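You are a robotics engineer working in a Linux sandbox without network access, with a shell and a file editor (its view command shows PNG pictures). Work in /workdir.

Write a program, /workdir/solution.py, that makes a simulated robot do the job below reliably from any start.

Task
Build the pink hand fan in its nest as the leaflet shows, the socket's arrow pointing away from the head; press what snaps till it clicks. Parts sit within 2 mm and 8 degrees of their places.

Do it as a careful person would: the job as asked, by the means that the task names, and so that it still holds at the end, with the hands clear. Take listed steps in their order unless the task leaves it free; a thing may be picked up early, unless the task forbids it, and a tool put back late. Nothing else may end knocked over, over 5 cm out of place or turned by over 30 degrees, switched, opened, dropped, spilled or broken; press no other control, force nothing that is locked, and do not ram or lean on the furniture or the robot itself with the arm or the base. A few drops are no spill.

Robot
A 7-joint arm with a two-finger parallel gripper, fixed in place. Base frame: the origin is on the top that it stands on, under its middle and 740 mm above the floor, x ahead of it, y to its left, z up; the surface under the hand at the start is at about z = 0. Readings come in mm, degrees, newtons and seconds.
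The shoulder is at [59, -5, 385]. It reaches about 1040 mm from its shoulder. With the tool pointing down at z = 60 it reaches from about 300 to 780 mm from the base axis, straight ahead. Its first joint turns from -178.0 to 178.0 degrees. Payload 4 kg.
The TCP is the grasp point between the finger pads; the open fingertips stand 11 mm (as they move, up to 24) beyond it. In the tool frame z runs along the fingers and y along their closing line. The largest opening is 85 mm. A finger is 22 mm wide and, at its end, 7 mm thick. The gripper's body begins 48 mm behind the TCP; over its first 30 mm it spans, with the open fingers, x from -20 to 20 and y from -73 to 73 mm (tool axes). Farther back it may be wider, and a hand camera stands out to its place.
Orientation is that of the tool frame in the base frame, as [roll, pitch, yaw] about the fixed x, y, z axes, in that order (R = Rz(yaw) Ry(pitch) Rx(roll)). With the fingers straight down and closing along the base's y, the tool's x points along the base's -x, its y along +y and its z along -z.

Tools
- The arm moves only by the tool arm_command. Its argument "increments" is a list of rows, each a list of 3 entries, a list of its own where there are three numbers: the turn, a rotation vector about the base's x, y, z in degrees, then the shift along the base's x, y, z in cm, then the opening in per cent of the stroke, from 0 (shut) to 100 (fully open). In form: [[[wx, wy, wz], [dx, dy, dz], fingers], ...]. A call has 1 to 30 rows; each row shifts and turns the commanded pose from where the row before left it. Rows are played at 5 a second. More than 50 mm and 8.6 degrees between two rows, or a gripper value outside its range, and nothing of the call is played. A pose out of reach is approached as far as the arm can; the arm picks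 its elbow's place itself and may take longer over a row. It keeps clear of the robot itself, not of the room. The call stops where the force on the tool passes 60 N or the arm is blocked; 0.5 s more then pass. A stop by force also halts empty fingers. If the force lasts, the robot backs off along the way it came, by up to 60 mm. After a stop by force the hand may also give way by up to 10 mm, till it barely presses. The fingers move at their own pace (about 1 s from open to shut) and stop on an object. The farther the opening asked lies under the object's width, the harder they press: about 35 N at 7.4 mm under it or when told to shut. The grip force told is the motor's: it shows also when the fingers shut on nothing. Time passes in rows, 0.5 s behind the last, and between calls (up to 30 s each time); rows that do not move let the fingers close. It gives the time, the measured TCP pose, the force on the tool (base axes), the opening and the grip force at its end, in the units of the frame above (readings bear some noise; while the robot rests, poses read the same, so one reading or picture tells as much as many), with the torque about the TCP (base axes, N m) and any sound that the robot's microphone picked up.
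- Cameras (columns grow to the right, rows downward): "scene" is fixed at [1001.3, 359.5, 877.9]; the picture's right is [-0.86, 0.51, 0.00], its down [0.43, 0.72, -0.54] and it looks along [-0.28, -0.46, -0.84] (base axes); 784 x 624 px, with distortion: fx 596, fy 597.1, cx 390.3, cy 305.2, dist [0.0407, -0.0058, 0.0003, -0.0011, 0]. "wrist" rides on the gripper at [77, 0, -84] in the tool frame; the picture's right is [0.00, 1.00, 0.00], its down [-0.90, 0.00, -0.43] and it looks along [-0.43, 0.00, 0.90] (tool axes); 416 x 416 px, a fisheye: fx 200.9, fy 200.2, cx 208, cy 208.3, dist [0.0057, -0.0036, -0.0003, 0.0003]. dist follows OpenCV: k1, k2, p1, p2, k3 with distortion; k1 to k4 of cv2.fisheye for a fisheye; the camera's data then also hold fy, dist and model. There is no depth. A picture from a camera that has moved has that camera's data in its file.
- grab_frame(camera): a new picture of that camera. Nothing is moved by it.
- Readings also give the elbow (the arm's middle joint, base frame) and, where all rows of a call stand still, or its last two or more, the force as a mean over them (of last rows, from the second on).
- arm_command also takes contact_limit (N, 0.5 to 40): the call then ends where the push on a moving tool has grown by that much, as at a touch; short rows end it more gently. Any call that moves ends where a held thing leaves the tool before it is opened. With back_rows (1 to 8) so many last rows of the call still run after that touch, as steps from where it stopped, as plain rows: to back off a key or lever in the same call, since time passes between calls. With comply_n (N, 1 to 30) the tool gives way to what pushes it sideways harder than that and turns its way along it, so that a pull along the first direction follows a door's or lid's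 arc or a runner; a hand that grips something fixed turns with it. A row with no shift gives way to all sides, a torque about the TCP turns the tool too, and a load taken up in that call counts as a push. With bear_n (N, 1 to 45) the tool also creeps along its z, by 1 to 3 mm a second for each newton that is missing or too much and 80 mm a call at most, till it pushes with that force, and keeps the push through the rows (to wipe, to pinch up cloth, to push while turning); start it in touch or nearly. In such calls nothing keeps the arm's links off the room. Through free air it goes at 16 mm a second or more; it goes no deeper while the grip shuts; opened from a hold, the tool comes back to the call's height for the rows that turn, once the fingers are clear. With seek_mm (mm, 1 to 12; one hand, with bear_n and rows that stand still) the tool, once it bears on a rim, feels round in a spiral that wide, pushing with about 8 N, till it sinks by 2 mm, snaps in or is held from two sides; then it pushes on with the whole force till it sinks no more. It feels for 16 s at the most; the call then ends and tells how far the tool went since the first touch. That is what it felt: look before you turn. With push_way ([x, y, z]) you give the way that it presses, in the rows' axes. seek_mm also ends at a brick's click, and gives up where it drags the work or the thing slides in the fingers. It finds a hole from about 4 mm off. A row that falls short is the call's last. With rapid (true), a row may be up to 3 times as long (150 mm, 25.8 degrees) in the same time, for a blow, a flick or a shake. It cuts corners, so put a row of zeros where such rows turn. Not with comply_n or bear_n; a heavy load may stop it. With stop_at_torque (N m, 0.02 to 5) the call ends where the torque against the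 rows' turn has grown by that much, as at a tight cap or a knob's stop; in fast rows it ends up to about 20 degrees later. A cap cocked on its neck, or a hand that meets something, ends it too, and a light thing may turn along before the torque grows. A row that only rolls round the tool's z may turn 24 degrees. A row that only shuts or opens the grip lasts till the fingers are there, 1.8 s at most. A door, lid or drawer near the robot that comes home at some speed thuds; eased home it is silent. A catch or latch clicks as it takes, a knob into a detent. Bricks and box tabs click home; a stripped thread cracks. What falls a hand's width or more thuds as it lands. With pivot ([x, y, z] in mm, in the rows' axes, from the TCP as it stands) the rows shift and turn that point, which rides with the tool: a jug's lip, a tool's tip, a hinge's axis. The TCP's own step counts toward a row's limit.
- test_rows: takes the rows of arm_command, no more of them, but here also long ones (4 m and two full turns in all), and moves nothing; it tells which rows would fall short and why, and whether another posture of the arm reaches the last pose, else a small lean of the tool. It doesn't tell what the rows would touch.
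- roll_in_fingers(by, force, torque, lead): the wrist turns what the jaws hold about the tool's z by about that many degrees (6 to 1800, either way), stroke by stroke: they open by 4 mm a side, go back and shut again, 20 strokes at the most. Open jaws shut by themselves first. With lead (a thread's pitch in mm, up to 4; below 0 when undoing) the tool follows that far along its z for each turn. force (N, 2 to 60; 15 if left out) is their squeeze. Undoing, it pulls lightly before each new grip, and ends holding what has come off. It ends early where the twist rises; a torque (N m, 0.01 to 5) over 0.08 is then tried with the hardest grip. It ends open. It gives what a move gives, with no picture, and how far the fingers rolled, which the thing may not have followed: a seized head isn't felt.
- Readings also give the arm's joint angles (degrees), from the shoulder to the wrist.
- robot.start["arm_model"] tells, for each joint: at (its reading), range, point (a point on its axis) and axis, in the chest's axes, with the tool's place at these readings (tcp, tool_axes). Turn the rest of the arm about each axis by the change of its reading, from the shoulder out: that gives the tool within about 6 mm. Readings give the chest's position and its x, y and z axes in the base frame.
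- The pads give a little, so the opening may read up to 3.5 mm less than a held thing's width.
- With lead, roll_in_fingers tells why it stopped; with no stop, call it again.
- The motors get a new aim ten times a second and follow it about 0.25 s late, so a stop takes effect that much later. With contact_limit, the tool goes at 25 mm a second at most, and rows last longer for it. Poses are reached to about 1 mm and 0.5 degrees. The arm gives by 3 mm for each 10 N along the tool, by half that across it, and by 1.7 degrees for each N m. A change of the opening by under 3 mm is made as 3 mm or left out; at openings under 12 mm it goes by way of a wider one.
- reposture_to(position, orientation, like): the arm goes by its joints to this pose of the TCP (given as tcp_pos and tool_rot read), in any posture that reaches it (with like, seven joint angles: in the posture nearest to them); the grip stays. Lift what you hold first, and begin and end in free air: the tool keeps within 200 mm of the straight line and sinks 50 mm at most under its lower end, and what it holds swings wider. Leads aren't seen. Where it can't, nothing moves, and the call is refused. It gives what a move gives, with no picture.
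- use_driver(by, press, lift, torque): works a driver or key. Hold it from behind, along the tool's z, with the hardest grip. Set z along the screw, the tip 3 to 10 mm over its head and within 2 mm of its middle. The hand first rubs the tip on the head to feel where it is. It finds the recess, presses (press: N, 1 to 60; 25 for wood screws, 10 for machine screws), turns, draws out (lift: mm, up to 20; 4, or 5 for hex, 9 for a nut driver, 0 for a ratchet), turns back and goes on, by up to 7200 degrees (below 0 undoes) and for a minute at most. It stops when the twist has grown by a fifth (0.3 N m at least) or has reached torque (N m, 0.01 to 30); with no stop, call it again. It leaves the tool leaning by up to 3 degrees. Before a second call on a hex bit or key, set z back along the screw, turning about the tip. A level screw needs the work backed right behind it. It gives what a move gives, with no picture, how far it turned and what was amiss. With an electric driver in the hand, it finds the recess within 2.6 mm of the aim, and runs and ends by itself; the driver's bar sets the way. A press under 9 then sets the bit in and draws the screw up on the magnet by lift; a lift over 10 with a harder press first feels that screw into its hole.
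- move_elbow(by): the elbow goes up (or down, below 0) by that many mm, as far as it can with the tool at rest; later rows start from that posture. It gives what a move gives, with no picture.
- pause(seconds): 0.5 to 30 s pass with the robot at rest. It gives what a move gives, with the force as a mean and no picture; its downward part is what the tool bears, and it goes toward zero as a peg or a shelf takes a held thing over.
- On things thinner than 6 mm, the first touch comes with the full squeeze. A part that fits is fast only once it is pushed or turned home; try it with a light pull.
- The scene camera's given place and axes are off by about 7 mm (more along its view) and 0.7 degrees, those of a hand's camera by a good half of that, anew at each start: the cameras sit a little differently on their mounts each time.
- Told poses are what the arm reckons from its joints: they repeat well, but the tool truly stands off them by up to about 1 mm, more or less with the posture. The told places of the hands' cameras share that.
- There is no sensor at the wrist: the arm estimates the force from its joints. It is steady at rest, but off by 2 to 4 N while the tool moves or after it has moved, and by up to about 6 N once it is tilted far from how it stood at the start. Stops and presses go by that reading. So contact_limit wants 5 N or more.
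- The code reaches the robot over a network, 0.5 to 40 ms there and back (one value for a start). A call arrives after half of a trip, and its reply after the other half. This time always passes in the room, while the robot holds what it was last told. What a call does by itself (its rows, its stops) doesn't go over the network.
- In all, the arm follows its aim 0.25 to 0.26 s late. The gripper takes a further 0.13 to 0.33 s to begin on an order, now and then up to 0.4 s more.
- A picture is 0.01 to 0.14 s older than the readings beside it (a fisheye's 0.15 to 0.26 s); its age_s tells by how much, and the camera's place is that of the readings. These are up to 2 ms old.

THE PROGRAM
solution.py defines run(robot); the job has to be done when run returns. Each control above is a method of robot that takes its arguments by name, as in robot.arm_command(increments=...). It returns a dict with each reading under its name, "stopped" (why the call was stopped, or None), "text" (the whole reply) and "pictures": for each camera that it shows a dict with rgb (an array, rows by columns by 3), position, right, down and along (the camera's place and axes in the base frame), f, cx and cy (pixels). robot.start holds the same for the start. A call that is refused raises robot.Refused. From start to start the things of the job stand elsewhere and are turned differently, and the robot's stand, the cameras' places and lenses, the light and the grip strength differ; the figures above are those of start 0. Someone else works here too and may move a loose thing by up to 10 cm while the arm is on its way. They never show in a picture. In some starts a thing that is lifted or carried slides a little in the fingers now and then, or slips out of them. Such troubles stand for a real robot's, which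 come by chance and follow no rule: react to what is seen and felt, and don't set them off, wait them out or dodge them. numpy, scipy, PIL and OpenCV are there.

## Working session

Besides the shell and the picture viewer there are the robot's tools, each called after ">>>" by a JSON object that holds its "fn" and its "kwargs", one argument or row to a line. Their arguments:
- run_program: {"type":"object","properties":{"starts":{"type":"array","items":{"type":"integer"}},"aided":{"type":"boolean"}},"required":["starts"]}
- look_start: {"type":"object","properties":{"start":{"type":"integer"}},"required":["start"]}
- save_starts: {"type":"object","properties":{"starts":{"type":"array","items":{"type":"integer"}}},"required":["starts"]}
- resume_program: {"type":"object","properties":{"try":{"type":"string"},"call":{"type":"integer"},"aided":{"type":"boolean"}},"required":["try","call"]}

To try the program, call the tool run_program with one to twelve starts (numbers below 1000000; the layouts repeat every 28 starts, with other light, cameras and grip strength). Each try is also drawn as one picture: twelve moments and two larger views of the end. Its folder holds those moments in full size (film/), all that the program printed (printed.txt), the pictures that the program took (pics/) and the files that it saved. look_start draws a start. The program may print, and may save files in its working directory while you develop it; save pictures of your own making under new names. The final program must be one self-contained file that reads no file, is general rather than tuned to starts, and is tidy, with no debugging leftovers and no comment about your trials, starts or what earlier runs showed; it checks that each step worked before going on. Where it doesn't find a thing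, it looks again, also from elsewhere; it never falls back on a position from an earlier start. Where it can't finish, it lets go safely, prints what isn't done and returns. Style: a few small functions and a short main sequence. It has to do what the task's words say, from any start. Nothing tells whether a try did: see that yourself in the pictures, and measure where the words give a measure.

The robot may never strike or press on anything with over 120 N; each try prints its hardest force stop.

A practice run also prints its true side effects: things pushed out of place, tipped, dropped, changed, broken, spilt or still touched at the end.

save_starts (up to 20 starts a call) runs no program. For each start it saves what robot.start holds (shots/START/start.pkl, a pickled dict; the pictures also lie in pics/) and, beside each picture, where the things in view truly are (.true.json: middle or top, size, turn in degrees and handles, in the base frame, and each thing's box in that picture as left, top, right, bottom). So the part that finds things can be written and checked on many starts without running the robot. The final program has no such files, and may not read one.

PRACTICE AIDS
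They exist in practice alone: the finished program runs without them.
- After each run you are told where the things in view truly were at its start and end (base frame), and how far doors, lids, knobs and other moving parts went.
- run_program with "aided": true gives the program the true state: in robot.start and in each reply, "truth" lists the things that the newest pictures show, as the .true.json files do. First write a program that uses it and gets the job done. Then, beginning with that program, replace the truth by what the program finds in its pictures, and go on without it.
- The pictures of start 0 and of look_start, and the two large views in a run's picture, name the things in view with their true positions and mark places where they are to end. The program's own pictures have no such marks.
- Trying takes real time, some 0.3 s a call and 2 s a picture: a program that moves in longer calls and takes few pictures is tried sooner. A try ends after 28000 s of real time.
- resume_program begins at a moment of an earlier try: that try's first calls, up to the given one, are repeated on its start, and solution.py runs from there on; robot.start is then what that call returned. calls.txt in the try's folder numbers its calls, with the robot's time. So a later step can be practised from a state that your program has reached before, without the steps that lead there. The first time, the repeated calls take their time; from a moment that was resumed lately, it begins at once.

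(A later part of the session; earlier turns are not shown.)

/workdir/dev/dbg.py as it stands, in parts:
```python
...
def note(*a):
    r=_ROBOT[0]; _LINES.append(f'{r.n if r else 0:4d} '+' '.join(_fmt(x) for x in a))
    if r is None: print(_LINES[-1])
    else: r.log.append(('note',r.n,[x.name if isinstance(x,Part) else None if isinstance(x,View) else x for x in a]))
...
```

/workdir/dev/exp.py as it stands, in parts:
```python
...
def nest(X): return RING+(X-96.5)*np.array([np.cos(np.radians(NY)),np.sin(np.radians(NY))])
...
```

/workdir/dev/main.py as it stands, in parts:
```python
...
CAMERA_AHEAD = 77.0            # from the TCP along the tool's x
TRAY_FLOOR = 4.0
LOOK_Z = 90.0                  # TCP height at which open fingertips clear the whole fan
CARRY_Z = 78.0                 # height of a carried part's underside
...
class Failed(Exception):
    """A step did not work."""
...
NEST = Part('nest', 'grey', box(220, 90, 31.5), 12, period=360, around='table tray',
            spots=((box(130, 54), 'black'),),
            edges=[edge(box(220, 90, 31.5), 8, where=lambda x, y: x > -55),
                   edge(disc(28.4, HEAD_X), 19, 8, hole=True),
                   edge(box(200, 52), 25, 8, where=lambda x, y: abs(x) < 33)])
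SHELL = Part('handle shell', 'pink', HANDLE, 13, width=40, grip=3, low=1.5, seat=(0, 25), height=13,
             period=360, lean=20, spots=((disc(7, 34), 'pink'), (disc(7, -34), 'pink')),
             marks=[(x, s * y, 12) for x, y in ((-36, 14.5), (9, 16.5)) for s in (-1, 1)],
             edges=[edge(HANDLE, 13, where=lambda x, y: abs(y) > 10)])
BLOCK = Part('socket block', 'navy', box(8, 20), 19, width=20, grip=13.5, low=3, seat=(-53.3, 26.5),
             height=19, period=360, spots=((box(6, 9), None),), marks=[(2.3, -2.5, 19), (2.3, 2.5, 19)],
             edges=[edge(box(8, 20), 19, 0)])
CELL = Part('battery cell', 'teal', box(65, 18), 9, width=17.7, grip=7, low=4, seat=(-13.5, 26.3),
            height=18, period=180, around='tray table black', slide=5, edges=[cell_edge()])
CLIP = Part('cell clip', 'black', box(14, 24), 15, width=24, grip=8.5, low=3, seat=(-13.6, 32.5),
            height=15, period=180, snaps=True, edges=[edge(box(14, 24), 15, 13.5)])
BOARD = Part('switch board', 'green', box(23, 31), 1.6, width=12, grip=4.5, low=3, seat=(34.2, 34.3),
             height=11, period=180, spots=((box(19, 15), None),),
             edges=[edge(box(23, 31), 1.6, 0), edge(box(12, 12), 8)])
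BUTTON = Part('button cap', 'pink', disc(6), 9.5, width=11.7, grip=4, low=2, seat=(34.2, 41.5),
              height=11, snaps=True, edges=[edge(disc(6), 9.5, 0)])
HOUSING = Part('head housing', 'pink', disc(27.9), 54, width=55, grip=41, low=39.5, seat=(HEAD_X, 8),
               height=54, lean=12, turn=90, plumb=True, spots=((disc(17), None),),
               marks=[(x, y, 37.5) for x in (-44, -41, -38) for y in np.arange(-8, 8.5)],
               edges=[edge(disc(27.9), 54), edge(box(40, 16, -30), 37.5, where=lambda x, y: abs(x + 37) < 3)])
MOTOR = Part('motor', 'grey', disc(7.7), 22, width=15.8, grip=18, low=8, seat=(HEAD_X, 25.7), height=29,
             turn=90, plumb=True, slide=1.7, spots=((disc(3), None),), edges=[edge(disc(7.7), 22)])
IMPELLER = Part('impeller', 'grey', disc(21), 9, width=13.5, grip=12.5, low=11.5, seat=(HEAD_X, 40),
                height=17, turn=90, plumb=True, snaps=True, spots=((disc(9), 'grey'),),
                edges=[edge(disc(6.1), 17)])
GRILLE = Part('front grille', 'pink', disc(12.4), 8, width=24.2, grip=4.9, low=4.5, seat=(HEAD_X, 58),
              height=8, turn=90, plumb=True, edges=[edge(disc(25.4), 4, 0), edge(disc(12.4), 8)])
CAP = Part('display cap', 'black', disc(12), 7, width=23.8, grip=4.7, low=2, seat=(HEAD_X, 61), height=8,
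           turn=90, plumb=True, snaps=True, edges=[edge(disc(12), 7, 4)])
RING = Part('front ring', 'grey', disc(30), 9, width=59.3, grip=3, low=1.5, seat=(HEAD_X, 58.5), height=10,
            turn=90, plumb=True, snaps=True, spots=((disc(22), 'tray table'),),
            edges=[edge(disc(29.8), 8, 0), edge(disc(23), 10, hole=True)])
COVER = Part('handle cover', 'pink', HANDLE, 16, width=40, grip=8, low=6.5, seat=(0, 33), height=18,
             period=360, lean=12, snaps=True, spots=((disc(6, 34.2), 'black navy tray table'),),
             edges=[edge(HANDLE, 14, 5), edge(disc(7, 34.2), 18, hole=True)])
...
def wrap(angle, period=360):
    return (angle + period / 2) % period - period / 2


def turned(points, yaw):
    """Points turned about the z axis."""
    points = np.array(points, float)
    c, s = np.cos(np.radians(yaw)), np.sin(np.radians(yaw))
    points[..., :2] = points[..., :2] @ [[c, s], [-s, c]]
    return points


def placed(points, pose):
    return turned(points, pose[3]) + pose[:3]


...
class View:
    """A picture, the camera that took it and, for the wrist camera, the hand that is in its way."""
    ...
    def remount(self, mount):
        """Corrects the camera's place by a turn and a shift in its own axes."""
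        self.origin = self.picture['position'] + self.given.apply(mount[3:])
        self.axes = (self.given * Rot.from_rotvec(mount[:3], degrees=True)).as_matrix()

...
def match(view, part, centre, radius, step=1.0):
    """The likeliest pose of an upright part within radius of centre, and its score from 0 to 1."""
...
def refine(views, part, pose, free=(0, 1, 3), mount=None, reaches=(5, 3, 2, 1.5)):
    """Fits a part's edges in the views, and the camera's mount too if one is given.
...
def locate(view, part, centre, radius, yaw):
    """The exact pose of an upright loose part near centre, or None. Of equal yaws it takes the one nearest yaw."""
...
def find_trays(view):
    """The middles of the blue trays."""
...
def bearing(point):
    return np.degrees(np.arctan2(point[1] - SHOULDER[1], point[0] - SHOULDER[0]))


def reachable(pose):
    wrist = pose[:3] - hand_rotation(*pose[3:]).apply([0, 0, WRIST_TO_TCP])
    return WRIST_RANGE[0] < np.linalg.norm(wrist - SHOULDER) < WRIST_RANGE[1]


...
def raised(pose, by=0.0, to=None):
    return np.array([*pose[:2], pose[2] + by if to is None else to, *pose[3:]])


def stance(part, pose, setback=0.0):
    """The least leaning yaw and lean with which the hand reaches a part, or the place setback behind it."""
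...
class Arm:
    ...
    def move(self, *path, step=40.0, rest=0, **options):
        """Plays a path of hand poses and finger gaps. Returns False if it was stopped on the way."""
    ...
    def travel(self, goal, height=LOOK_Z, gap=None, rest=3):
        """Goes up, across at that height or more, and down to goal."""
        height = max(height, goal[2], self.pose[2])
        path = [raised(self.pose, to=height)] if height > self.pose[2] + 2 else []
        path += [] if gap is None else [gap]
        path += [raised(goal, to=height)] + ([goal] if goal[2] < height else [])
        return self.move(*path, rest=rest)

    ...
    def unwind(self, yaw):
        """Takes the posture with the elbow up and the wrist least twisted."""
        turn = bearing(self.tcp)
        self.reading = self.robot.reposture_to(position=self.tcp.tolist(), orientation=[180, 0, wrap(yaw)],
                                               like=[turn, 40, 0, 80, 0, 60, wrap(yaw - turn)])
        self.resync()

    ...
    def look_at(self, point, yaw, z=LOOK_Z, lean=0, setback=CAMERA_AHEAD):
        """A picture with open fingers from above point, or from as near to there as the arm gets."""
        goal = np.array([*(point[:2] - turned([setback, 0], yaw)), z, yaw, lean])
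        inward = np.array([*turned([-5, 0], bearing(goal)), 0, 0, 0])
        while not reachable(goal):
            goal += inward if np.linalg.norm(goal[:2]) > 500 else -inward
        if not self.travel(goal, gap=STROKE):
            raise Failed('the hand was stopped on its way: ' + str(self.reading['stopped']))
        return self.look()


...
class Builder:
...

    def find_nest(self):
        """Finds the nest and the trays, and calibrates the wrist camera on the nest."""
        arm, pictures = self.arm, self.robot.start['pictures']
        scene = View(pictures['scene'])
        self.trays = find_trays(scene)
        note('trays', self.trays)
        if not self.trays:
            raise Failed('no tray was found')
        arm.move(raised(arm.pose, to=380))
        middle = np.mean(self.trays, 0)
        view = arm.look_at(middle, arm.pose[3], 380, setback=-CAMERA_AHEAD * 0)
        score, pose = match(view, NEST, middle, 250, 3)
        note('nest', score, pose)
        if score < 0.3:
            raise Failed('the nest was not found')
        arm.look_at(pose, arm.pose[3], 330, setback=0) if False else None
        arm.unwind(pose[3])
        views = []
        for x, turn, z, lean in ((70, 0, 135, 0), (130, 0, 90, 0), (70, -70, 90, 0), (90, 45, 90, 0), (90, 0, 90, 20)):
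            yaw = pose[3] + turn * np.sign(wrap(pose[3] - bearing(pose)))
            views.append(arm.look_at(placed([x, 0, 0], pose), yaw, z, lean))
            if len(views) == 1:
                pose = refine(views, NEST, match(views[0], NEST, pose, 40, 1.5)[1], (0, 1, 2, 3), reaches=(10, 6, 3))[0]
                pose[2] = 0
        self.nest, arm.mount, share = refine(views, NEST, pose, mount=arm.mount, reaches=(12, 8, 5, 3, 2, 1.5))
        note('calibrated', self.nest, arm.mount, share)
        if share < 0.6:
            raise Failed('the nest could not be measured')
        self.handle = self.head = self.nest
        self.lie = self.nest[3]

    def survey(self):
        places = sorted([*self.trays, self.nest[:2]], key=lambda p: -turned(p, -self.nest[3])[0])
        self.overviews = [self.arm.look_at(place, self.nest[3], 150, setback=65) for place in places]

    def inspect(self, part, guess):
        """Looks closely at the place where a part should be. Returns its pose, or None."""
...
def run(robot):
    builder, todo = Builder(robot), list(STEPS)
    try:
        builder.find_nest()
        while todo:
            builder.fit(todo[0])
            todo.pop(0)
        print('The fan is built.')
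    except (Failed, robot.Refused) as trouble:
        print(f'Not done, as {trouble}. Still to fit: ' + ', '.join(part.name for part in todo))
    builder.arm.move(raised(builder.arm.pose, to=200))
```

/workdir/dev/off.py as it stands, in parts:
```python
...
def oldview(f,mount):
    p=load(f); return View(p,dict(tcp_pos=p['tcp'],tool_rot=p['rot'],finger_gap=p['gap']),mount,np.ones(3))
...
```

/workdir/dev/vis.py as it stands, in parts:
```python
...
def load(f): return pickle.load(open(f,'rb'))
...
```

```bash
cd /workdir; cat dev/dbg.py dev/off.py dev/t1.py dev/c10.py; cat solution.py | head -150
```

```text
import time as _time, pickle as _pickle, traceback as _tb
_LOG=[]; _ROBOT=[None]; _T0=_time.process_time()
def _fmt(a):
    if isinstance(a,Part): return a.name
    if isinstance(a,View): return '<view>'
    if isinstance(a,(float,np.floating)): return f'{a:.2f}'
    if isinstance(a,(np.ndarray,list,tuple)):
        try: return '['+' '.join(f'{v:.1f}' if abs(v)>=100 else f'{v:.2f}' for v in np.ravel(np.array(a,float)))+']'
        except Exception: return str(a)
    return str(a)
_LINES=[]
def note(*a):
    r=_ROBOT[0]; _LINES.append(f'{r.n if r else 0:4d} '+' '.join(_fmt(x) for x in a))
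    if r is None: print(_LINES[-1])
    else: r.log.append(('note',r.n,[x.name if isinstance(x,Part) else None if isinstance(x,View) else x for x in a]))
class _Spy:
    def __init__(s,robot): s._r=robot; s.start=robot.start; s.Refused=robot.Refused; s.n=0; s.log=[]
    def __getattr__(s,name):
        f=getattr(s._r,name)
        def call(**k):
            out=f(**k); s.n+=1
            s.log.append((name,s.n,k,{a:b for a,b in out.items() if a!='pictures'}))
            t=out['text']; st=out['stopped']
            if st and 'by as much as was asked' not in st: note('STOP',st[:200])
            if 'heard' in t: note('HEARD',t.partition('heard')[2].split('\n')[0][:60])
            if 'out of reach' in t: note('REACH')
            return out
        return call
_run=run
def run(robot):
    r=_ROBOT[0]=_Spy(robot)
    try: _run(r)
    except Exception: print(_tb.format_exc()[-900:])
    finally:
        _LINES.append(f'cpu {_time.process_time()-_T0:.0f}')
        open('log.txt','w').write('\n'.join(_LINES)+'\n'); _pickle.dump(r.log,open('log.pkl','wb'))
import sys,pickle,json,glob,os,time; sys.path.insert(0,'dev')
exec(open('dev/main.py').read()); exec(open('dev/dbg.py').read())
from mont import label,grid as mgrid,save,load
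np.set_printoptions(suppress=True,linewidth=200,precision=2)
def oldview(f,mount):
    p=load(f); return View(p,dict(tcp_pos=p['tcp'],tool_rot=p['rot'],finger_gap=p['gap']),mount,np.ones(3))
PAL={'':(0,0,0),'table':(0,90,40),'tray':(0,110,255),'pink':(255,150,170),'navy':(70,0,160),'teal':(0,255,230),'green':(90,255,0),'black':(60,60,60),'grey':(220,220,220),'brass':(255,200,0)}
def paint(names):
    im=np.zeros(names.shape+(3,),np.uint8)
    for k,c in PAL.items(): im[names==k]=c
    return im
def topview(v,c,z,half,step):
    P=grid(c,z,half,step); return np.hstack([v.sample(v.project(P)).clip(0,255).astype(np.uint8),paint(v.colours(P))])[::-1]
exec(open('dev/off.py').read())
from c10 import truth
ims=[]
for s in list(range(30))+[32,37]:
    st=load(f'shots/{s}/start.pkl'); v=View(st['pictures']['scene']); tr=find_trays(v); t=time.time()
    m=np.mean(tr,0); sc,pose=match(v,NEST,m,250,3)
    print(s,np.round(tr).tolist(),round(float(sc),2),pose,round(time.time()-t,1))
    if s in (0,4,9,13,20,24): ims.append(topview(v,m,10,480,2))
save('v/a.png',mgrid(ims,2))
import json,glob,numpy as np,pickle
short={'ribbed handle shell':'shell','charging socket block':'block','fan battery cell':'cell','cell clip':'clip','switch board':'board','button cap':'button','head housing':'housing','small motor':'motor','loose impeller':'imp','front grille':'grille','display cap':'cap','front ring':'ring','handle cover':'cover'}
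def truth(s):
    d={}
    for c in ('wrist','scene'):
        for t in json.load(open(f'shots/{s}/pics/000_{c}.true.json'))['things']: d[short.get(t['name'],t['name'])]=t
    return d
if __name__=='__main__':
  for s in range(28):
    T=truth(s); out=[]
    for n in short.values():
        if n not in T: out.append(f'{n}:?'); continue
        c=np.array(T[n]['centre']); yaw=np.radians(T[n]['yaw']); u=np.array([np.cos(yaw),np.sin(yaw),0])
        r=np.hypot(c[0]-60,c[1])
        if n in('housing','motor','imp','grille','cap','ring'): u=np.array([c[0]-60,c[1],0])/r
        best=None
        for a in sorted(range(-40,41),key=abs):
            w=c+[0,0,22]+309.5*(np.cos(np.radians(a))*np.array([0,0,1])+np.sin(np.radians(a))*u)
            if 250<np.linalg.norm(w-[60,0,385])<726: best=a;break
        if best!=0: out.append(f'{n}:{r:.0f}/{best}')
    k=[n for n in T if 'tray' in n]
    print(s,[(int(T[n]['centre'][0]),int(T[n]['centre'][1]),int(T[n]['yaw'])) for n in k],' '.join(out))
import time, pickle
import numpy as np, cv2
from scipy.spatial.transform import Rotation as Rot
Z3=[0,0,0]
def rot_of(r): return Rot.from_euler('xyz', r['tool_rot'], degrees=True)
def down(yaw, tilt=0.0):
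    """tool pointing down, tool x (camera side) toward azimuth yaw; tilt>0 lowers the camera"""
    return Rot.from_euler('z', yaw, degrees=True) * Rot.from_euler('y', tilt, degrees=True) * Rot.from_euler('x', 180, degrees=True)
def tipz(gap): return float(np.interp(gap,[0,12.5,26,42.2,53,64.4,75,85],[23.8,23.9,23.6,21.9,20.1,17.5,14.5,10.8]))
def span(p,R): return np.linalg.norm(np.array(p)-R.apply([0,0,309.5])-[60,0,385])
class Arm:
    def __init__(s, robot):
        s.r = robot; s.last = robot.start; s.grip = robot.start['finger_gap']/.851; s.sync()
    def sync(s): s.ap=s.p; s.aR=s.R; s.n=1
    @property
    def p(s): return np.array(s.last['tcp_pos'], float)
    @property
    def R(s): return rot_of(s.last)
    def cmd(s, rows, **k):
        s.last = s.r.arm_command(increments=rows, **k)
        for w,d,g in rows:
            s.ap=s.ap+10*np.array(d); s.aR=Rot.from_rotvec(w,degrees=True)*s.aR
        if s.last['stopped'] or 'bear_n' in k or 'out of reach' in s.last['text']: s.sync()
        return s.last
    def go(s, p=None, R=None, grip=None, step=40., astep=8., turn=None, hold=0, learn=True, **k):
        p = s.ap if p is None else np.array(p, float)
        w = np.zeros(3) if R is None else (R * s.aR.inv()).as_rotvec(degrees=True)
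        if turn is not None: w = np.array([0, 0, turn], float)
        if grip is not None: s.grip = grip
        s.grip=min(s.grip,100)
        d = p - s.ap
        n = max(1, int(np.ceil(np.linalg.norm(d) / step)), int(np.ceil(np.linalg.norm(w) / astep)))
        rows = [[list(w / n), list(d / n / 10), s.grip]] * n + [[Z3, Z3, s.grip]] * hold
        for i in range(0, len(rows), 30):
            s.cmd(rows[i:i + 30], **k)
            if s.last['stopped']: break
        if learn and not k and not s.last['stopped']:
            s.n=min(s.n+1,8); s.ap=s.ap+(s.p-s.ap)/s.n; s.aR=Rot.from_rotvec((s.R*s.aR.inv()).as_rotvec()/s.n)*s.aR
        return s.last
    def posture(s,p,yaw):
        az=np.degrees(np.arctan2(p[1],p[0]-60))
        s.last=s.r.reposture_to(position=list(p),orientation=[180,0,yaw],like=[az,40,0,80,0,60,(yaw-az+180)%360-180]); s.sync()
    def show(s, tag=''):
        l = s.last
        extra=[x for x in l['text'].split('\n') if not x.startswith(('time','tcp','tool_rot','ft_force','moment','finger','grasp','joint','elbow','chest'))]
        print(tag, l['tcp_pos'], 'F', l['ft_force'], 'gap', l['finger_gap'], [e[:110] for e in extra if not e.startswith(('mean force','stopped in row')) or 'changed by as much' not in e and not e.startswith('mean')])
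    def snap(s, name, cam='wrist'):
        s.last=s.r.pause(seconds=.6)
        r = s.r.grab_frame(camera=cam); pic = dict(r['pictures'][cam])
        pic['tcp'] = s.p; pic['rot'] = s.last['tool_rot']; pic['gap'] = s.last['finger_gap']
        if 'truth' in r: pic['truth'] = r['truth']
        pickle.dump(pic, open(f'{name}.pkl', 'wb'))
        return pic
RING=np.array([664.6,-16.5]); NY=90.04
def nest(X): return RING+(X-96.5)*np.array([np.cos(np.radians(NY)),np.sin(np.radians(NY))])
def pct(g): return float(np.clip(g/.851,0,100))
def tcp(xy,ztip,R,w): return np.array([xy[0],xy[1],ztip])-R.apply([0,0,tipz(w)])
def pick(a,name,xy,yaw,w,ztip,tilt=0,extra=12):
    R=down(yaw,tilt); p=tcp(xy,ztip,R,w)
    a.go([*a.ap[:2],max(a.ap[2],110)]); a.go([*p[:2],110],R,pct(w+extra)); a.go(p+[0,0,15]); a.go(p,contact_limit=8); pass
    a.go(grip=0,hold=1); a.show(name+' shut'); a.go(a.ap+[0,0,20],step=10); a.go([*a.ap[:2],125])
def put(a,name,xy,yaw,w,ztip,tilt=0,above=12,force=20,extra=5):
    R=down(yaw,tilt); p=tcp(xy,ztip,R,w)
    a.go([*p[:2],125],R); a.go(p+[0,0,above+10]);a.go(p+[0,0,above],step=5);
    a.go(p-[0,0,8],step=4,contact_limit=6); a.show(name+' touch dz %.1f'%(a.p[2]-p[2]))
    if force:
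        a.go(a.ap-[0,0,20],step=4,contact_limit=force); a.show(name+' push dz %.1f'%(a.p[2]-p[2]))
    a.go(grip=pct(w+extra),hold=1)
    a.go(a.ap+[0,0,20],step=10); a.go([*a.ap[:2],110])
def view(a,name,X,z=75):
    R=down(NY); a.go([*(nest(X)-R.apply([77,0,0])[:2]),max(z,a.ap[2])],R,100); a.go([*a.ap[:2],z]); a.snap(name)
def press(a,name,xy,g,ztop,force=38,yaw=NY):
    R=down(yaw); p=tcp(xy,ztop,R,g)
    a.go([*p[:2],max(a.ap[2],110)],R,pct(g)); a.go(p+[0,0,10]); a.go(p-[0,0,10],step=4,contact_limit=6); a.show(name+' p-touch tip %.1f'%(a.p[2]-tipz(g)))
    a.go(a.ap-[0,0,25],step=4,contact_limit=force); a.show(name+' p-push tip %.1f'%(a.p[2]-tipz(g))); a.go([*a.ap[:2],110])
def run(robot):
    a=Arm(robot); H=nest(96.5)
    press(a,'block',nest(-53.3),0,46)
    press(a,'cell',nest(7),0,45)
    press(a,'clip',nest(-13.6),0,47)
    press(a,'button',nest(34.2),0,52)
    press(a,'lug',nest(54.5),0,44)
    press(a,'rim',H,48,62)
    pick(a,'motor0',(786.4,265.95),20,16,16,tilt=-11); put(a,'motor0',(681,198),20,16,16,tilt=-11,force=0)
    pick(a,'motor',(681,198),90,16,21.5)
    a.go([*H,125],down(NY)); a.go([*H,85]); a.go([*H,45.5+23.8],step=4,contact_limit=6); a.show('motor low'); a.go(grip=pct(19.5),hold=1); a.go([*H,110],step=10)
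    press(a,'motor',H,7,48); press(a,'shaft',H,0,55,10);  view(a,'v_motor3',126.5,95)
    pick(a,'imp',(722.4,248.6),90,12,16.5); put(a,'imp',H,NY,12,55,above=14,extra=4); press(a,'imp',H,0,57)
    pick(a,'grille',(648.9,149.55),90,25,8.8); put(a,'grille',H,NY,25,62,above=12); press(a,'grille',H,16,66)
    pick(a,'cap',(713.7,156),90,24,7.5); put(a,'cap',H,NY,24,66,above=12); press(a,'cap',H,0,70)
    pick(a,'ring',(640,239),90,60,6.5); put(a,'ring',H,NY,60,62,above=12);press(a,'ring',H,46,68)
    pick(a,'cover',(555.4,-348.9),92.7,40,10); put(a,'cover',nest(0),NY,40,41,above=18,force=30); press(a,'cover',nest(-10),10,51); view(a,'v_cover',30,105)
```

```bash
cd /workdir; sed -n 272,425p dev/main.py; cat dev/mont.py; ls runs/009_start0 runs/010_start0 runs/011_start0 runs/015_start0 | tr '\n' ' '
```

```text
    z = TRAY_FLOOR / 2 + part.top
    sweep = part.top * (view.origin[:2] - centre[:2]) / view.origin[2]
    half = stencil(part, 0, sweep, step)[0]
    points = grid(centre, z, radius + half * step, step)
    names = view.colours(points)
    best, maps = (0.0, None), {}
    if not (names == part.colour).any():
        return best
    for yaw in range(0, max(part.period, 1), 6 if half * step > 45 else 10):
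        score = 1.0
        for mask, colour in stencil(part, yaw, sweep, step)[1]:
            if colour not in maps:
                maps[colour] = np.isin(names, colour.split()).astype(np.float32)
            score = score * cv2.matchTemplate(maps[colour], np.float32(mask / mask.sum()), cv2.TM_CCORR)
        score = cv2.blur(score, (3, 3))
        i, j = np.unravel_index(score.argmax(), score.shape)
        if score[i, j] > best[0]:
            best = score[i, j], np.array([*points[i + half, j + half, :2], 0, yaw])
    return best


def edge_points(view, rows, pose):
    """The outline as this view sees it: a wall that faces the camera ends at its foot."""
    points = placed(rows[:, [0, 1, 4]], pose)
    normals = turned(rows[:, 2:4], pose[3])
    facing = ((view.origin - points)[:, :2] * normals).sum(1) > 0
    points[facing, 2] = pose[2] + rows[facing, 5]
    return points, np.column_stack([normals, 0 * facing])


def measure_edge(view, rows, pose, reach):
    """Finds an outline within reach pixels: its points in the part's frame, the pixels and their normals."""
    points, normals = edge_points(view, rows, pose)
    seen = view.shows(points) & view.shows(points + 2 * normals)
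    if seen.sum() < 3:
        return np.zeros((0, 3)), np.zeros((0, 2)), np.zeros((0, 2))
    points, normals = points[seen], normals[seen]
    pixels = view.project(points)
    along = view.project(points + 0.1 * turned(normals, 90)) - pixels
    along /= np.linalg.norm(along, axis=1, keepdims=True)
    across = turned(along, 90)
    offsets = np.arange(-reach - 1.5, reach + 1.6, 0.25)
    lines = pixels[:, None] + offsets[:, None] * across[:, None]
    profiles = sum(view.sample(lines + k * along[:, None]) ** 1.5 for k in (-1, 0, 1))
    contrast = np.median(profiles[:, offsets < -1].mean(1) - profiles[:, offsets > 1].mean(1), 0)
    slope = (profiles[:, :-6] - profiles[:, 6:]) @ contrast
    offsets = offsets[3:-3]
    i = np.argmax((slope * np.exp(-0.5 * (offsets / (reach + 1)) ** 2))[:, 1:-1], 1) + 1
    before, peak, after = (slope[np.arange(len(i)), i + k] for k in (-1, 0, 1))
    shift = offsets[i] + 0.25 * np.clip(0.5 * (before - after) / np.minimum(before - 2 * peak + after, -1e-6), -2, 2)
    good = (peak > 0.2 * np.median(abs(peak))) & (abs(shift) < reach + 0.3)
    own = turned(points - pose[:3], -pose[3])
    return own[good], (pixels + shift[:, None] * across)[good], across[good]


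def refine(views, part, pose, free=(0, 1, 3), mount=None, reaches=(5, 3, 2, 1.5)):
    """Fits a part's edges in the views, and the camera's mount too if one is given.

    Returns the pose, the mount and the share of the edges that was found where it belongs.
    """
    pose, free = np.array(pose, float), list(free)
    extra = 0 if mount is None else 6

    def unpack(d):
        moved = pose.copy()
        moved[free] += d[:len(free)]
        if extra:
            for view in views:
                view.remount(mount + d[-6:])
        return moved

    def misfit(d):
        moved = unpack(d)
        return np.concatenate([((view.project(placed(own, moved)) - pixels) * across).sum(1) - d[len(free)]
                               for view, (own, pixels, across) in found] + [0.05 * d[:len(free) + 1]]
                              + ([(mount + d[-6:]) * [1, 1, 1, .1, .1, .1]] if extra else []))

    for reach in reaches:
        found = [(view, measure_edge(view, rows, pose, reach)) for view in views for rows in part.edges]
        fit = least_squares(misfit, np.zeros(len(free) + 1 + extra), loss='cauchy', f_scale=reach / 5)
        pose = unpack(fit.x)
        mount = mount + fit.x[-6:] if extra else None
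    count = sum(len(own) for _, (own, _, _) in found)
    shown = sum(view.shows(edge_points(view, rows, pose)[0]).sum() for view in views for rows in part.edges)
    return pose, mount, (abs(fit.fun[:count]) < 0.7).sum() / max(shown, 10)


def heading(view, part, pose):
    """The yaw at which the part's marks lie on the reddest places."""
    yaws = pose[3] + (np.array([0, 180]) if part.period else np.arange(-180, 180, 0.5))
    points = np.array([placed(part.marks, [*pose[:3], yaw]) for yaw in yaws])
    return yaws[np.argmax(view.sample(view.project(points))[..., 0].mean(1))]


def locate(view, part, centre, radius, yaw):
    """The exact pose of an upright loose part near centre, or None. Of equal yaws it takes the one nearest yaw."""
    score, pose = match(view, part, centre, radius)
    note('match', part.name, score, pose)
    if score < 0.35:
        return None
    rim = turned(part.shape * (1 + 5 / np.linalg.norm(part.shape, axis=1))[:, None], pose[3]) + pose[:2]
    on_tray = np.mean(view.colours(np.column_stack([rim, np.full(len(rim), 2)])[None]) == 'tray') > 0.3
    pose[2] = TRAY_FLOOR if on_tray else 0
    if not part.period:
        pose[3] = heading(view, part, pose) if part.marks else yaw
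    pose, _, share = refine([view], part, pose, (0, 1, 3) if part.period else (0, 1))
    if part.marks:
        pose[3] = heading(view, part, pose)
    pose[3] = yaw + wrap(pose[3] - yaw, part.period or 360)
    note('fit', part.name, share, pose)
    return pose if share > 0.5 else None


def candidates(views, part, radius=180):
    """Places in overview pictures that look like the part, the likeliest first."""
    found = []
    for view, offset in product(views, product((-2, 0, 2), repeat=2)):
        found.append(match(view, part, view.origin[:2] + np.array(offset) * radius / 3, radius / 3 + 2, 1.25))
    places = []
    for score, pose in sorted(found, key=lambda f: -f[0]):
        if score > 0.3 and all(np.linalg.norm(pose[:2] - other[:2]) > 15 for other in places):
            note('candidate', part.name, score, pose)
            places.append(pose)
    return places[:3]


def find_trays(view):
    """The middles of the blue trays."""
    points = grid((400, 0), TRAY_FLOOR, 750, 4)
    blue = cv2.morphologyEx(np.uint8(view.colours(points) == 'tray'), cv2.MORPH_OPEN, np.ones((3, 3)))
    blobs = cv2.findContours(blue, cv2.RETR_EXTERNAL, cv2.CHAIN_APPROX_SIMPLE)[0]
    boxes = [cv2.minAreaRect(blob) for blob in blobs if 20000 < 16 * cv2.contourArea(blob) < 80000]
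    return [points[0, 0, :2] + 4 * np.array(middle) for middle, size, _ in boxes if 4 * max(size) < 310]


# ---------------------------------------------------------------- moving

def bearing(point):
    return np.degrees(np.arctan2(point[1] - SHOULDER[1], point[0] - SHOULDER[0]))


def reachable(pose):
    wrist = pose[:3] - hand_rotation(*pose[3:]).apply([0, 0, WRIST_TO_TCP])
    return WRIST_RANGE[0] < np.linalg.norm(wrist - SHOULDER) < WRIST_RANGE[1]


def hand_at(tip, yaw, lean, gap):
    """The hand's pose that puts the middle of the fingertips at tip."""
    return np.array([*(tip - hand_rotation(yaw, lean).apply([0, 0, tip_length(gap)])), yaw, lean])


def raised(pose, by=0.0, to=None):
    return np.array([*pose[:2], pose[2] + by if to is None else to, *pose[3:]])

import sys; sys.path.insert(0,'dev')
from vis import *
def label(im,t):
    im=np.ascontiguousarray(im); cv2.putText(im,t,(4,16),cv2.FONT_HERSHEY_SIMPLEX,.55,(255,255,0),1,cv2.LINE_AA); return im
def grid(ims,n):
    h=max(i.shape[0] for i in ims); w=max(i.shape[1] for i in ims)
    ims=[np.pad(i,((0,h-i.shape[0]),(0,w-i.shape[1]),(0,0))) for i in ims]
    while len(ims)%n: ims.append(np.zeros_like(ims[0]))
    return np.vstack([np.hstack(ims[i:i+n]) for i in range(0,len(ims),n)])
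def look(pic,P,size,px=600,gain=1.0):
    """virtual pinhole view of point P, size mm wide"""
    o=np.asarray(pic['position']); d=np.asarray(P,float)-o; d/=np.linalg.norm(d)
    r=np.asarray(pic['right']); r=r-d*(r@d); r/=np.linalg.norm(r); dn=np.cross(d,r)
    im=plane(pic,P,r,dn,size,size,size/px)
    if gain!=1: im=(255*(im/255.)**(1/gain)).astype(np.uint8)
    return im
runs/009_start0: G0.pkl G1.pkl G10.pkl G11.pkl G12.pkl G13.pkl G14.pkl G2.pkl G3.pkl G4.pkl G5.pkl G6.pkl G8.pkl G9.pkl H0.pkl H1.pkl H10.pkl H11.pkl H12.pkl H18.pkl H19.pkl H2.pkl H20.pkl H21.pkl H5.pkl H6.pkl H7.pkl H8.pkl H9.pkl N0.pkl N1.pkl N10.pkl N11.pkl N12.pkl N13.pkl N2.pkl N3.pkl N4.pkl N5.pkl N6.pkl N7.pkl N8.pkl N9.pkl calls.txt film film.png pics printed.txt solution.py  runs/010_start0: block0_over.pkl block1_held.pkl block_held.pkl block_over.pkl calls.txt cell_held.pkl cell_over.pkl film film.png pics printed.txt shell_held.pkl shell_over.pkl solution.py v_block.pkl v_cell.pkl v_shell.pkl  runs/011_start0: board_held.pkl board_over.pkl button_held.pkl button_over.pkl calls.txt clip_held.pkl clip_over.pkl film film.png housing_held.pkl housing_over.pkl pics printed.txt solution.py v_board.pkl v_button.pkl v_clip.pkl v_housing.pkl  runs/015_start0: calls.txt film film.png pics printed.txt solution.py v_cover.pkl v_motor3.pkl 
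```

View /workdir/start0/pics/000_scene.png

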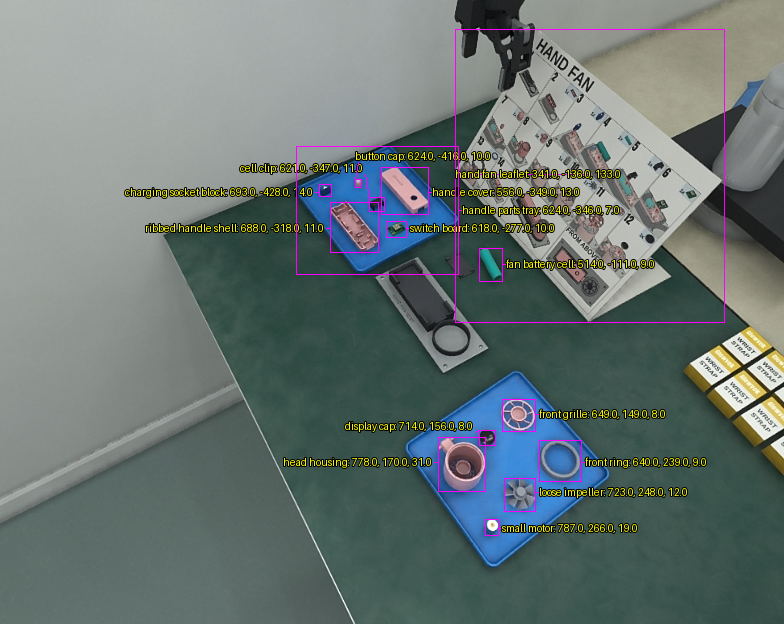

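```bash
cd /workdir; sed -n 425,445p dev/main.py; cat > dev/t2.py <<'E'
exec(open('dev/off.py').read())
m=np.load('v/cal009.npy')[:6]; print(m)
for f in sorted(glob.glob('runs/009_start0/*.pkl')):
    p=load(f); print(os.path.basename(f),p['tcp'],p['rot'],p['gap'],np.round(p['position']))
E
python3 dev/t2.py
```

```text
def stance(part, pose, setback=0.0):
    """The least leaning yaw and lean with which the hand reaches a part, or the place setback behind it."""
    facing = pose[3] + (180 if abs(wrap(pose[3] - bearing(pose))) > 170 else 0)
    turns = range(-part.turn, part.turn + 1, 5)
    cost = 0.02 if part.turn == 90 else 2.5 if not part.lean else 99
    for turn, lean in sorted(product(turns, range(-32, 33, 2)), key=lambda o: cost * abs(o[0]) + abs(o[1])):
        yaw = facing + turn
        hand = hand_at(pose[:3] + turned([-setback, 0, part.grip], yaw), yaw, lean, part.width)
        if abs(wrap(yaw - bearing(pose))) <= 170 and reachable(hand) and reachable(raised(hand, 100)):
            return yaw, lean
    raise Failed(f'the {part.name} is out of reach')


class Arm:
    """Moves the hand through poses. It keeps track of what the arm was last told, as rows are relative."""

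    def __init__(self, robot):
        self.robot, self.reading = robot, robot.start
        self.gap = robot.start['finger_gap']
[-0.31  0.25 -0.01 -2.88  1.32  6.65]
G0.pkl [648.8  71.4  36.8] [179.9, 0.2, 90.1] 85.1 [649. 149. 121.]
G1.pkl [648.9 104.4  35.7] [-179.9, 24.8, 90.1] 85.1 [648. 210.  80.]
G10.pkl [700.3 180.3  60.6] [-179.9, 0.1, 0.1] 85.1 [777. 181. 144.]
G11.pkl [732.  179.4  80.6] [-179.9, 0.1, 0.1] 85.1 [809. 180. 164.]
G12.pkl [701.7 139.3  75. ] [-179.9, 0.1, 0.1] 85.1 [778. 140. 159.]
G13.pkl [672.7 179.5  65.5] [-179.9, 0.1, 0.1] 85.1 [750. 180. 149.]
G14.pkl [700.4 214.2  70. ] [-179.9, 0.1, 0.1] 85.1 [778. 215. 154.]
G2.pkl [639.1 162.3  34.8] [-179.9, 0.0, 90.3] 85.1 [639. 240. 119.]
G3.pkl [639.6 195.3  34.8] [179.8, 24.8, 89.8] 85.1 [640. 301.  79.]
G4.pkl [602.7 200.   90. ] [180.0, 0.1, 0.1] 85.1 [679. 200. 174.]
G5.pkl [636.5 155.7  35.8] [-179.9, 0.1, 0.1] 85.1 [713. 157. 120.]
G6.pkl [644.8 248.   40.7] [-179.9, 0.1, 0.1] 85.1 [722. 248. 125.]
G8.pkl [709.2 266.1  45.8] [-179.9, 0.1, 0.1] 85.1 [786. 267. 130.]
G9.pkl [712.2 229.9  90.9] [-179.9, 0.1, 0.1] 85.1 [789. 231. 175.]
H0.pkl [ 688.6 -385.9   42.2] [-179.9, 24.8, 89.9] 85.1 [ 689. -280.   86.]
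H1.pkl [ 687.5 -346.5   42.3] [179.8, 25.3, 89.8] 85.1 [ 687. -240.   86.]
H10.pkl [ 689.9 -465.3   41.2] [-179.8, 25.0, 90.0] 85.1 [ 690. -359.   85.]
H11.pkl [ 559.3 -385.5   44.6] [-180.0, 25.0, 90.0] 85.1 [ 559. -280.   88.]
H12.pkl [ 555.2 -397.    44.3] [179.8, 0.0, 90.0] 85.1 [ 555. -320.  129.]
H18.pkl [ 554.4 -280.5   42.7] [179.8, 25.1, -0.2] 85.1 [ 659. -280.   86.]
H19.pkl [ 553.8 -340.3   42.9] [179.8, 25.0, -0.2] 85.1 [ 659. -340.   87.]
H2.pkl [ 687.3 -416.3   42.6] [-180.0, 25.2, 89.9] 85.1 [ 687. -310.   86.]
H20.pkl [ 514.7 -340.2   42.7] [179.8, 25.0, -0.2] 85.1 [ 620. -340.   86.]
H21.pkl [ 660.3 -326.9   81.3] [179.9, 0.1, 90.1] 85.1 [ 660. -249.  165.]
H5.pkl [ 618.6 -345.6   39.5] [-180.0, 25.2, 89.9] 85.1 [ 619. -240.   83.]
H6.pkl [ 618.5 -354.5   40.2] [179.9, 0.1, 90.2] 85.1 [ 618. -277.  124.]
H7.pkl [ 621.5 -405.5   39.6] [-179.9, 25.1, 90.1] 85.1 [ 621. -299.   83.]
H8.pkl [ 621.  -423.3   39.7] [179.9, 0.0, 90.1] 85.1 [ 620. -346.  124.]
H9.pkl [ 623.6 -455.1   40.1] [-179.7, 24.9, 90.0] 85.1 [ 624. -349.   84.]
N0.pkl [ 661.2 -156.2   70.3] [180.0, -0.4, 90.0] 85.1 [661. -79. 155.]
N1.pkl [660.8 -86.1  70. ] [180.0, -0.2, 90.0] 85.1 [661.  -9. 154.]
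N10.pkl [ 660.8 -127.3   99.2] [179.8, -0.2, 90.0] 85.1 [660. -50. 184.]
N11.pkl [673.9 -74.1  69.7] [180.0, 0.0, 135.2] 85.1 [619. -20. 154.]
N12.pkl [692.  -66.4  69.7] [179.9, 0.0, 160.1] 85.1 [620. -40. 154.]
N13.pkl [ 660.9 -106.6   69.9] [-180.0, 0.0, 90.2] 85.1 [661. -29. 154.]
N2.pkl [661.  -16.9  70.2] [-179.9, -0.2, 90.0] 85.1 [661.  60. 155.]
N3.pkl [ 660.5 -116.5  140.3] [179.9, -0.1, 90.1] 85.1 [660. -39. 224.]
N4.pkl [661.1 -61.3  70.1] [179.8, 20.0, 89.9] 85.1 [661.  40. 123.]
N5.pkl [ 661.3 -123.7   70.2] [179.8, -19.9, 90.4] 85.1 [661. -80. 175.]
N6.pkl [645.8 -94.3  70.4] [179.9, 0.1, 45.1] 85.1 [700. -39. 154.]
N7.pkl [643.2 -50.2  70.5] [179.9, 0.0, 0.1] 85.1 [720. -49. 155.]
N8.pkl [646.7 -50.3  70.3] [-180.0, -19.9, 0.3] 85.1 [690. -50. 175.]
N9.pkl [639.5 -50.1  59.8] [179.8, 20.2, -0.1] 85.1 [740. -49. 112.]
```

```bash
cd /workdir; python3 - <<'E'
s=open('dev/main.py').read()
a=s.index("    def find_nest(self):"); b=s.index("    def survey(self):")
s=s[:a]+'''    def find_nest(self):
        """Finds the trays and, roughly, the nest between them. Ends with the hand high above it."""
        arm, picture = self.arm, self.robot.start['pictures']['scene']
        arm.move(raised(arm.pose, to=max(HIGH_Z, arm.pose[2])))
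        for place in ((380, 0), (380, -200), (380, 200), None):
            scene = View(picture)
            self.trays = find_trays(scene)
            if len(self.trays) == 2:
                score, pose = match(scene, NEST, np.mean(self.trays, 0), 250, 3)
                note('nest', self.trays, score, pose)
                if score > 0.4:
                    arm.travel(within_reach([*pose[:2], HIGH_Z, arm.pose[3], 0], 620))
                    arm.unwind(pose[3])
                    return pose
            if place:
                arm.travel([*place, HIGH_Z, arm.pose[3], 0])
                picture = self.robot.grab_frame(camera='scene')['pictures']['scene']
        raise Failed('the nest and its trays were not found')

    def calibrate(self, pose):
        """Measures the nest from several sides, and with it how the wrist camera sits on its mount."""
        arm, views = self.arm, []
        for x, turn, z, lean in ((70, 0, 135, 0), (130, 0, 90, 0), (70, -70, 90, 0), (90, 45, 90, 0), (90, 0, 90, 20)):
            yaw = pose[3] + turn * np.sign(wrap(pose[3] - bearing(pose)))
            views.append(arm.look_at(placed([x, 0, 0], pose), yaw, z, lean))
            if len(views) == 1:
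                pose = refine(views, NEST, match(views[0], NEST, pose, 40, 1.5)[1], (0, 1, 2, 3), reaches=(10, 6, 3))[0]
                pose[2] = 0
        self.nest, arm.mount, share = refine(views, NEST, pose, mount=arm.mount, reaches=(12, 8, 5, 3, 2, 1.5))
        note('calibrated', self.nest, arm.mount, share)
        if share < 0.5:
            raise Failed('the nest could not be measured')
        self.handle = self.head = self.nest
        self.lie = self.nest[3]

'''+s[b:]
s=s.replace("        builder.find_nest()\n","        builder.calibrate(builder.find_nest())\n")
s=s.replace("LOOK_Z = 90.0 ","HIGH_Z = 370.0                 # TCP height at which the hand passes over the leaflet\nLOOK_Z = 90.0 ")
s=s.replace('''        goal = np.array([*(point[:2] - turned([setback, 0], yaw)), z, yaw, lean])
        inward = np.array([*turned([-5, 0], bearing(goal)), 0, 0, 0])
        while not reachable(goal):
            goal += inward if np.linalg.norm(goal[:2]) > 500 else -inward
''','''        goal = within_reach([*(point[:2] - turned([setback, 0], yaw)), z, yaw, lean])
''')
s=s.replace('''def hand_at(tip''','''def within_reach(pose):
    """The nearest hand pose on the same bearing that the arm reaches."""
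    pose = np.array(pose, float)
    step = turned([-5 if np.linalg.norm(pose[:2]) > 500 else 5, 0], bearing(pose))
    for _ in range(60):
        if not reachable(pose):
            pose[:2] += step
    return pose


def hand_at(tip''')
s=s.replace(", arm.pose[3], 0], 620))",", arm.pose[3], 0]))")
open('dev/main.py','w').write(s)
E
cat > dev/t3.py <<'E'
exec(open('dev/off.py').read())
m=np.load('v/cal009.npy')[:6]
V=lambda n: oldview(f'runs/009_start0/{n}.pkl',m)
for n,part,c in [('H21',SHELL,(687,-318)),('H21',BLOCK,(692,-428)),('H21',CLIP,(620,-346)),('H21',BOARD,(617,-276)),('H21',BUTTON,(623,-416)),('H21',COVER,(555,-349)),('G11',HOUSING,(777,180)),('G9',MOTOR,(786,266)),('G4',IMPELLER,(722,248)),('G4',GRILLE,(649,150)),('G4',CAP,(714,156)),('G4',RING,(640,239))]:
    t=time.time(); print(locate(V(n),part,np.array(c)+[7,-5],35,90),c,round(time.time()-t,1))
vs=[V(n) for n in ('N0','N3','N2','N7','N4')]
for v in vs: v.remount(np.zeros(6))
t=time.time();print(refine(vs,NEST,[662,-110,0,91],mount=np.zeros(6),reaches=(12,8,5,3,2,1.5)),time.time()-t)
E
python3 dev/t3.py
```

```text
   0 match handle shell 0.79 [688.0 -321.0 0.00 90.00]
   0 fit handle shell 1.00 [687.1 -317.7 4.00 92.72]
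[ 687.11 -317.73    4.     92.72] (687, -318) 0.5
   0 match socket block 0.79 [692.0 -425.0 0.00 90.00]
   0 fit socket block 1.00 [692.5 -426.8 4.00 92.96]
[ 692.5  -426.84    4.     92.96] (692, -428) 0.1
   0 match cell clip 0.91 [621.0 -346.0 0.00 90.00]
   0 fit cell clip 0.79 [621.3 -344.7 4.00 92.19]
[ 621.3  -344.68    4.     92.19] (620, -346) 0.0
   0 match switch board 0.32 [615.0 -277.0 0.00 100.0]
None (617, -276) 0.0
   0 match button cap 0.82 [624.0 -415.0 0.00 0.00]
   0 fit button cap 0.94 [623.9 -414.5 4.00 90.00]
[ 623.92 -414.51    4.     90.  ] (623, -416) 0.0
   0 match handle cover 0.33 [578.0 -331.0 0.00 324.0]
None (555, -349) 0.3
   0 match head housing 0.69 [775.0 179.0 0.00 0.00]
   0 fit head housing 0.91 [776.3 180.0 0.00 96.00]
[776.31 179.97   0.    96.  ] (777, 180) 0.1
   0 match motor 0.91 [786.0 266.0 0.00 0.00]
   0 fit motor 1.00 [786.1 265.8 4.00 90.00]
[786.14 265.82   4.    90.  ] (786, 266) 0.0
   0 match impeller 0.72 [722.0 248.0 0.00 0.00]
   0 fit impeller 0.97 [721.8 248.5 4.00 90.00]
[721.76 248.48   4.    90.  ] (722, 248) 0.0
   0 match front grille 0.34 [649.0 150.0 0.00 0.00]
None (649, 150) 0.0
   0 match display cap 0.78 [714.0 155.0 0.00 0.00]
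   0 fit display cap 1.00 [713.5 156.0 4.00 90.00]
[713.49 156.05   4.    90.  ] (714, 156) 0.0
   0 match front ring 0.64 [640.0 239.0 0.00 0.00]
   0 fit front ring 0.57 [640.3 238.7 4.00 90.00]
[640.33 238.67   4.    90.  ] (640, 239) 0.1
(array([ 664.95, -113.35,    0.  ,   90.18]), array([-0.22,  0.42, -0.05, -3.19,  2.06,  6.71]), np.float64(0.8996913580246914)) 0.45011305809020996
```

```bash
cd /workdir; cat > dev/percept.py <<'E'

NAMES={SHELL:'ribbed handle shell',BLOCK:'charging socket block',CELL:'fan battery cell',CLIP:'cell clip',BOARD:'switch board',BUTTON:'button cap',HOUSING:'head housing',MOTOR:'small motor',IMPELLER:'loose impeller',GRILLE:'front grille',CAP:'display cap',RING:'front ring',COVER:'handle cover'}
def run(robot):
    import pickle
    b=Builder(robot); arm=b.arm; shots=[]; T={}
    def look():
        r=robot.grab_frame(camera='wrist'); v=View(r['pictures']['wrist'],arm.reading,arm.mount,arm.gains); arm.gains=v.gains
        tr=r['truth']; tr=tr['things'] if isinstance(tr,dict) else tr
        for t in tr: T[t['name']]=t
        shots.append(dict(pic=r['pictures']['wrist'],reading={k:x for k,x in arm.reading.items() if k not in('pictures','truth')},truth=tr,tag=tag[0]))
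        return v
    arm.look=look; tag=['cal']
    try:
        b.calibrate(b.find_nest()); tag[0]='survey'; b.survey()
        for part in [SHELL,BLOCK,CLIP,BOARD,BUTTON,COVER,CELL,HOUSING,MOTOR,IMPELLER,GRILLE,CAP,RING]:
            t=T[NAMES[part]]; tag[0]=part.name
            guess=np.array([*t['centre'][:2],4,b.lie+wrap(t['yaw']-b.lie,90 if part in(BLOCK,CLIP,BOARD) else 180)*bool(part.period)])
            setback = CAMERA_AHEAD if part.plumb else 0
            yaw, lean = stance(part, guess, setback); note(part.name,yaw-guess[3],lean)
            arm.look_at(guess, yaw, LOOK_Z + 10 * (part is HOUSING), lean, setback + 24 * np.sin(np.radians(-lean)))
    finally:
        pickle.dump(dict(shots=shots,mount=arm.mount,nest=b.nest,gains=arm.gains,trays=b.trays),open('shots.pkl','wb'))
E
cat dev/main.py dev/percept.py dev/dbg.py > solution.py
```

```text
(no output)
```

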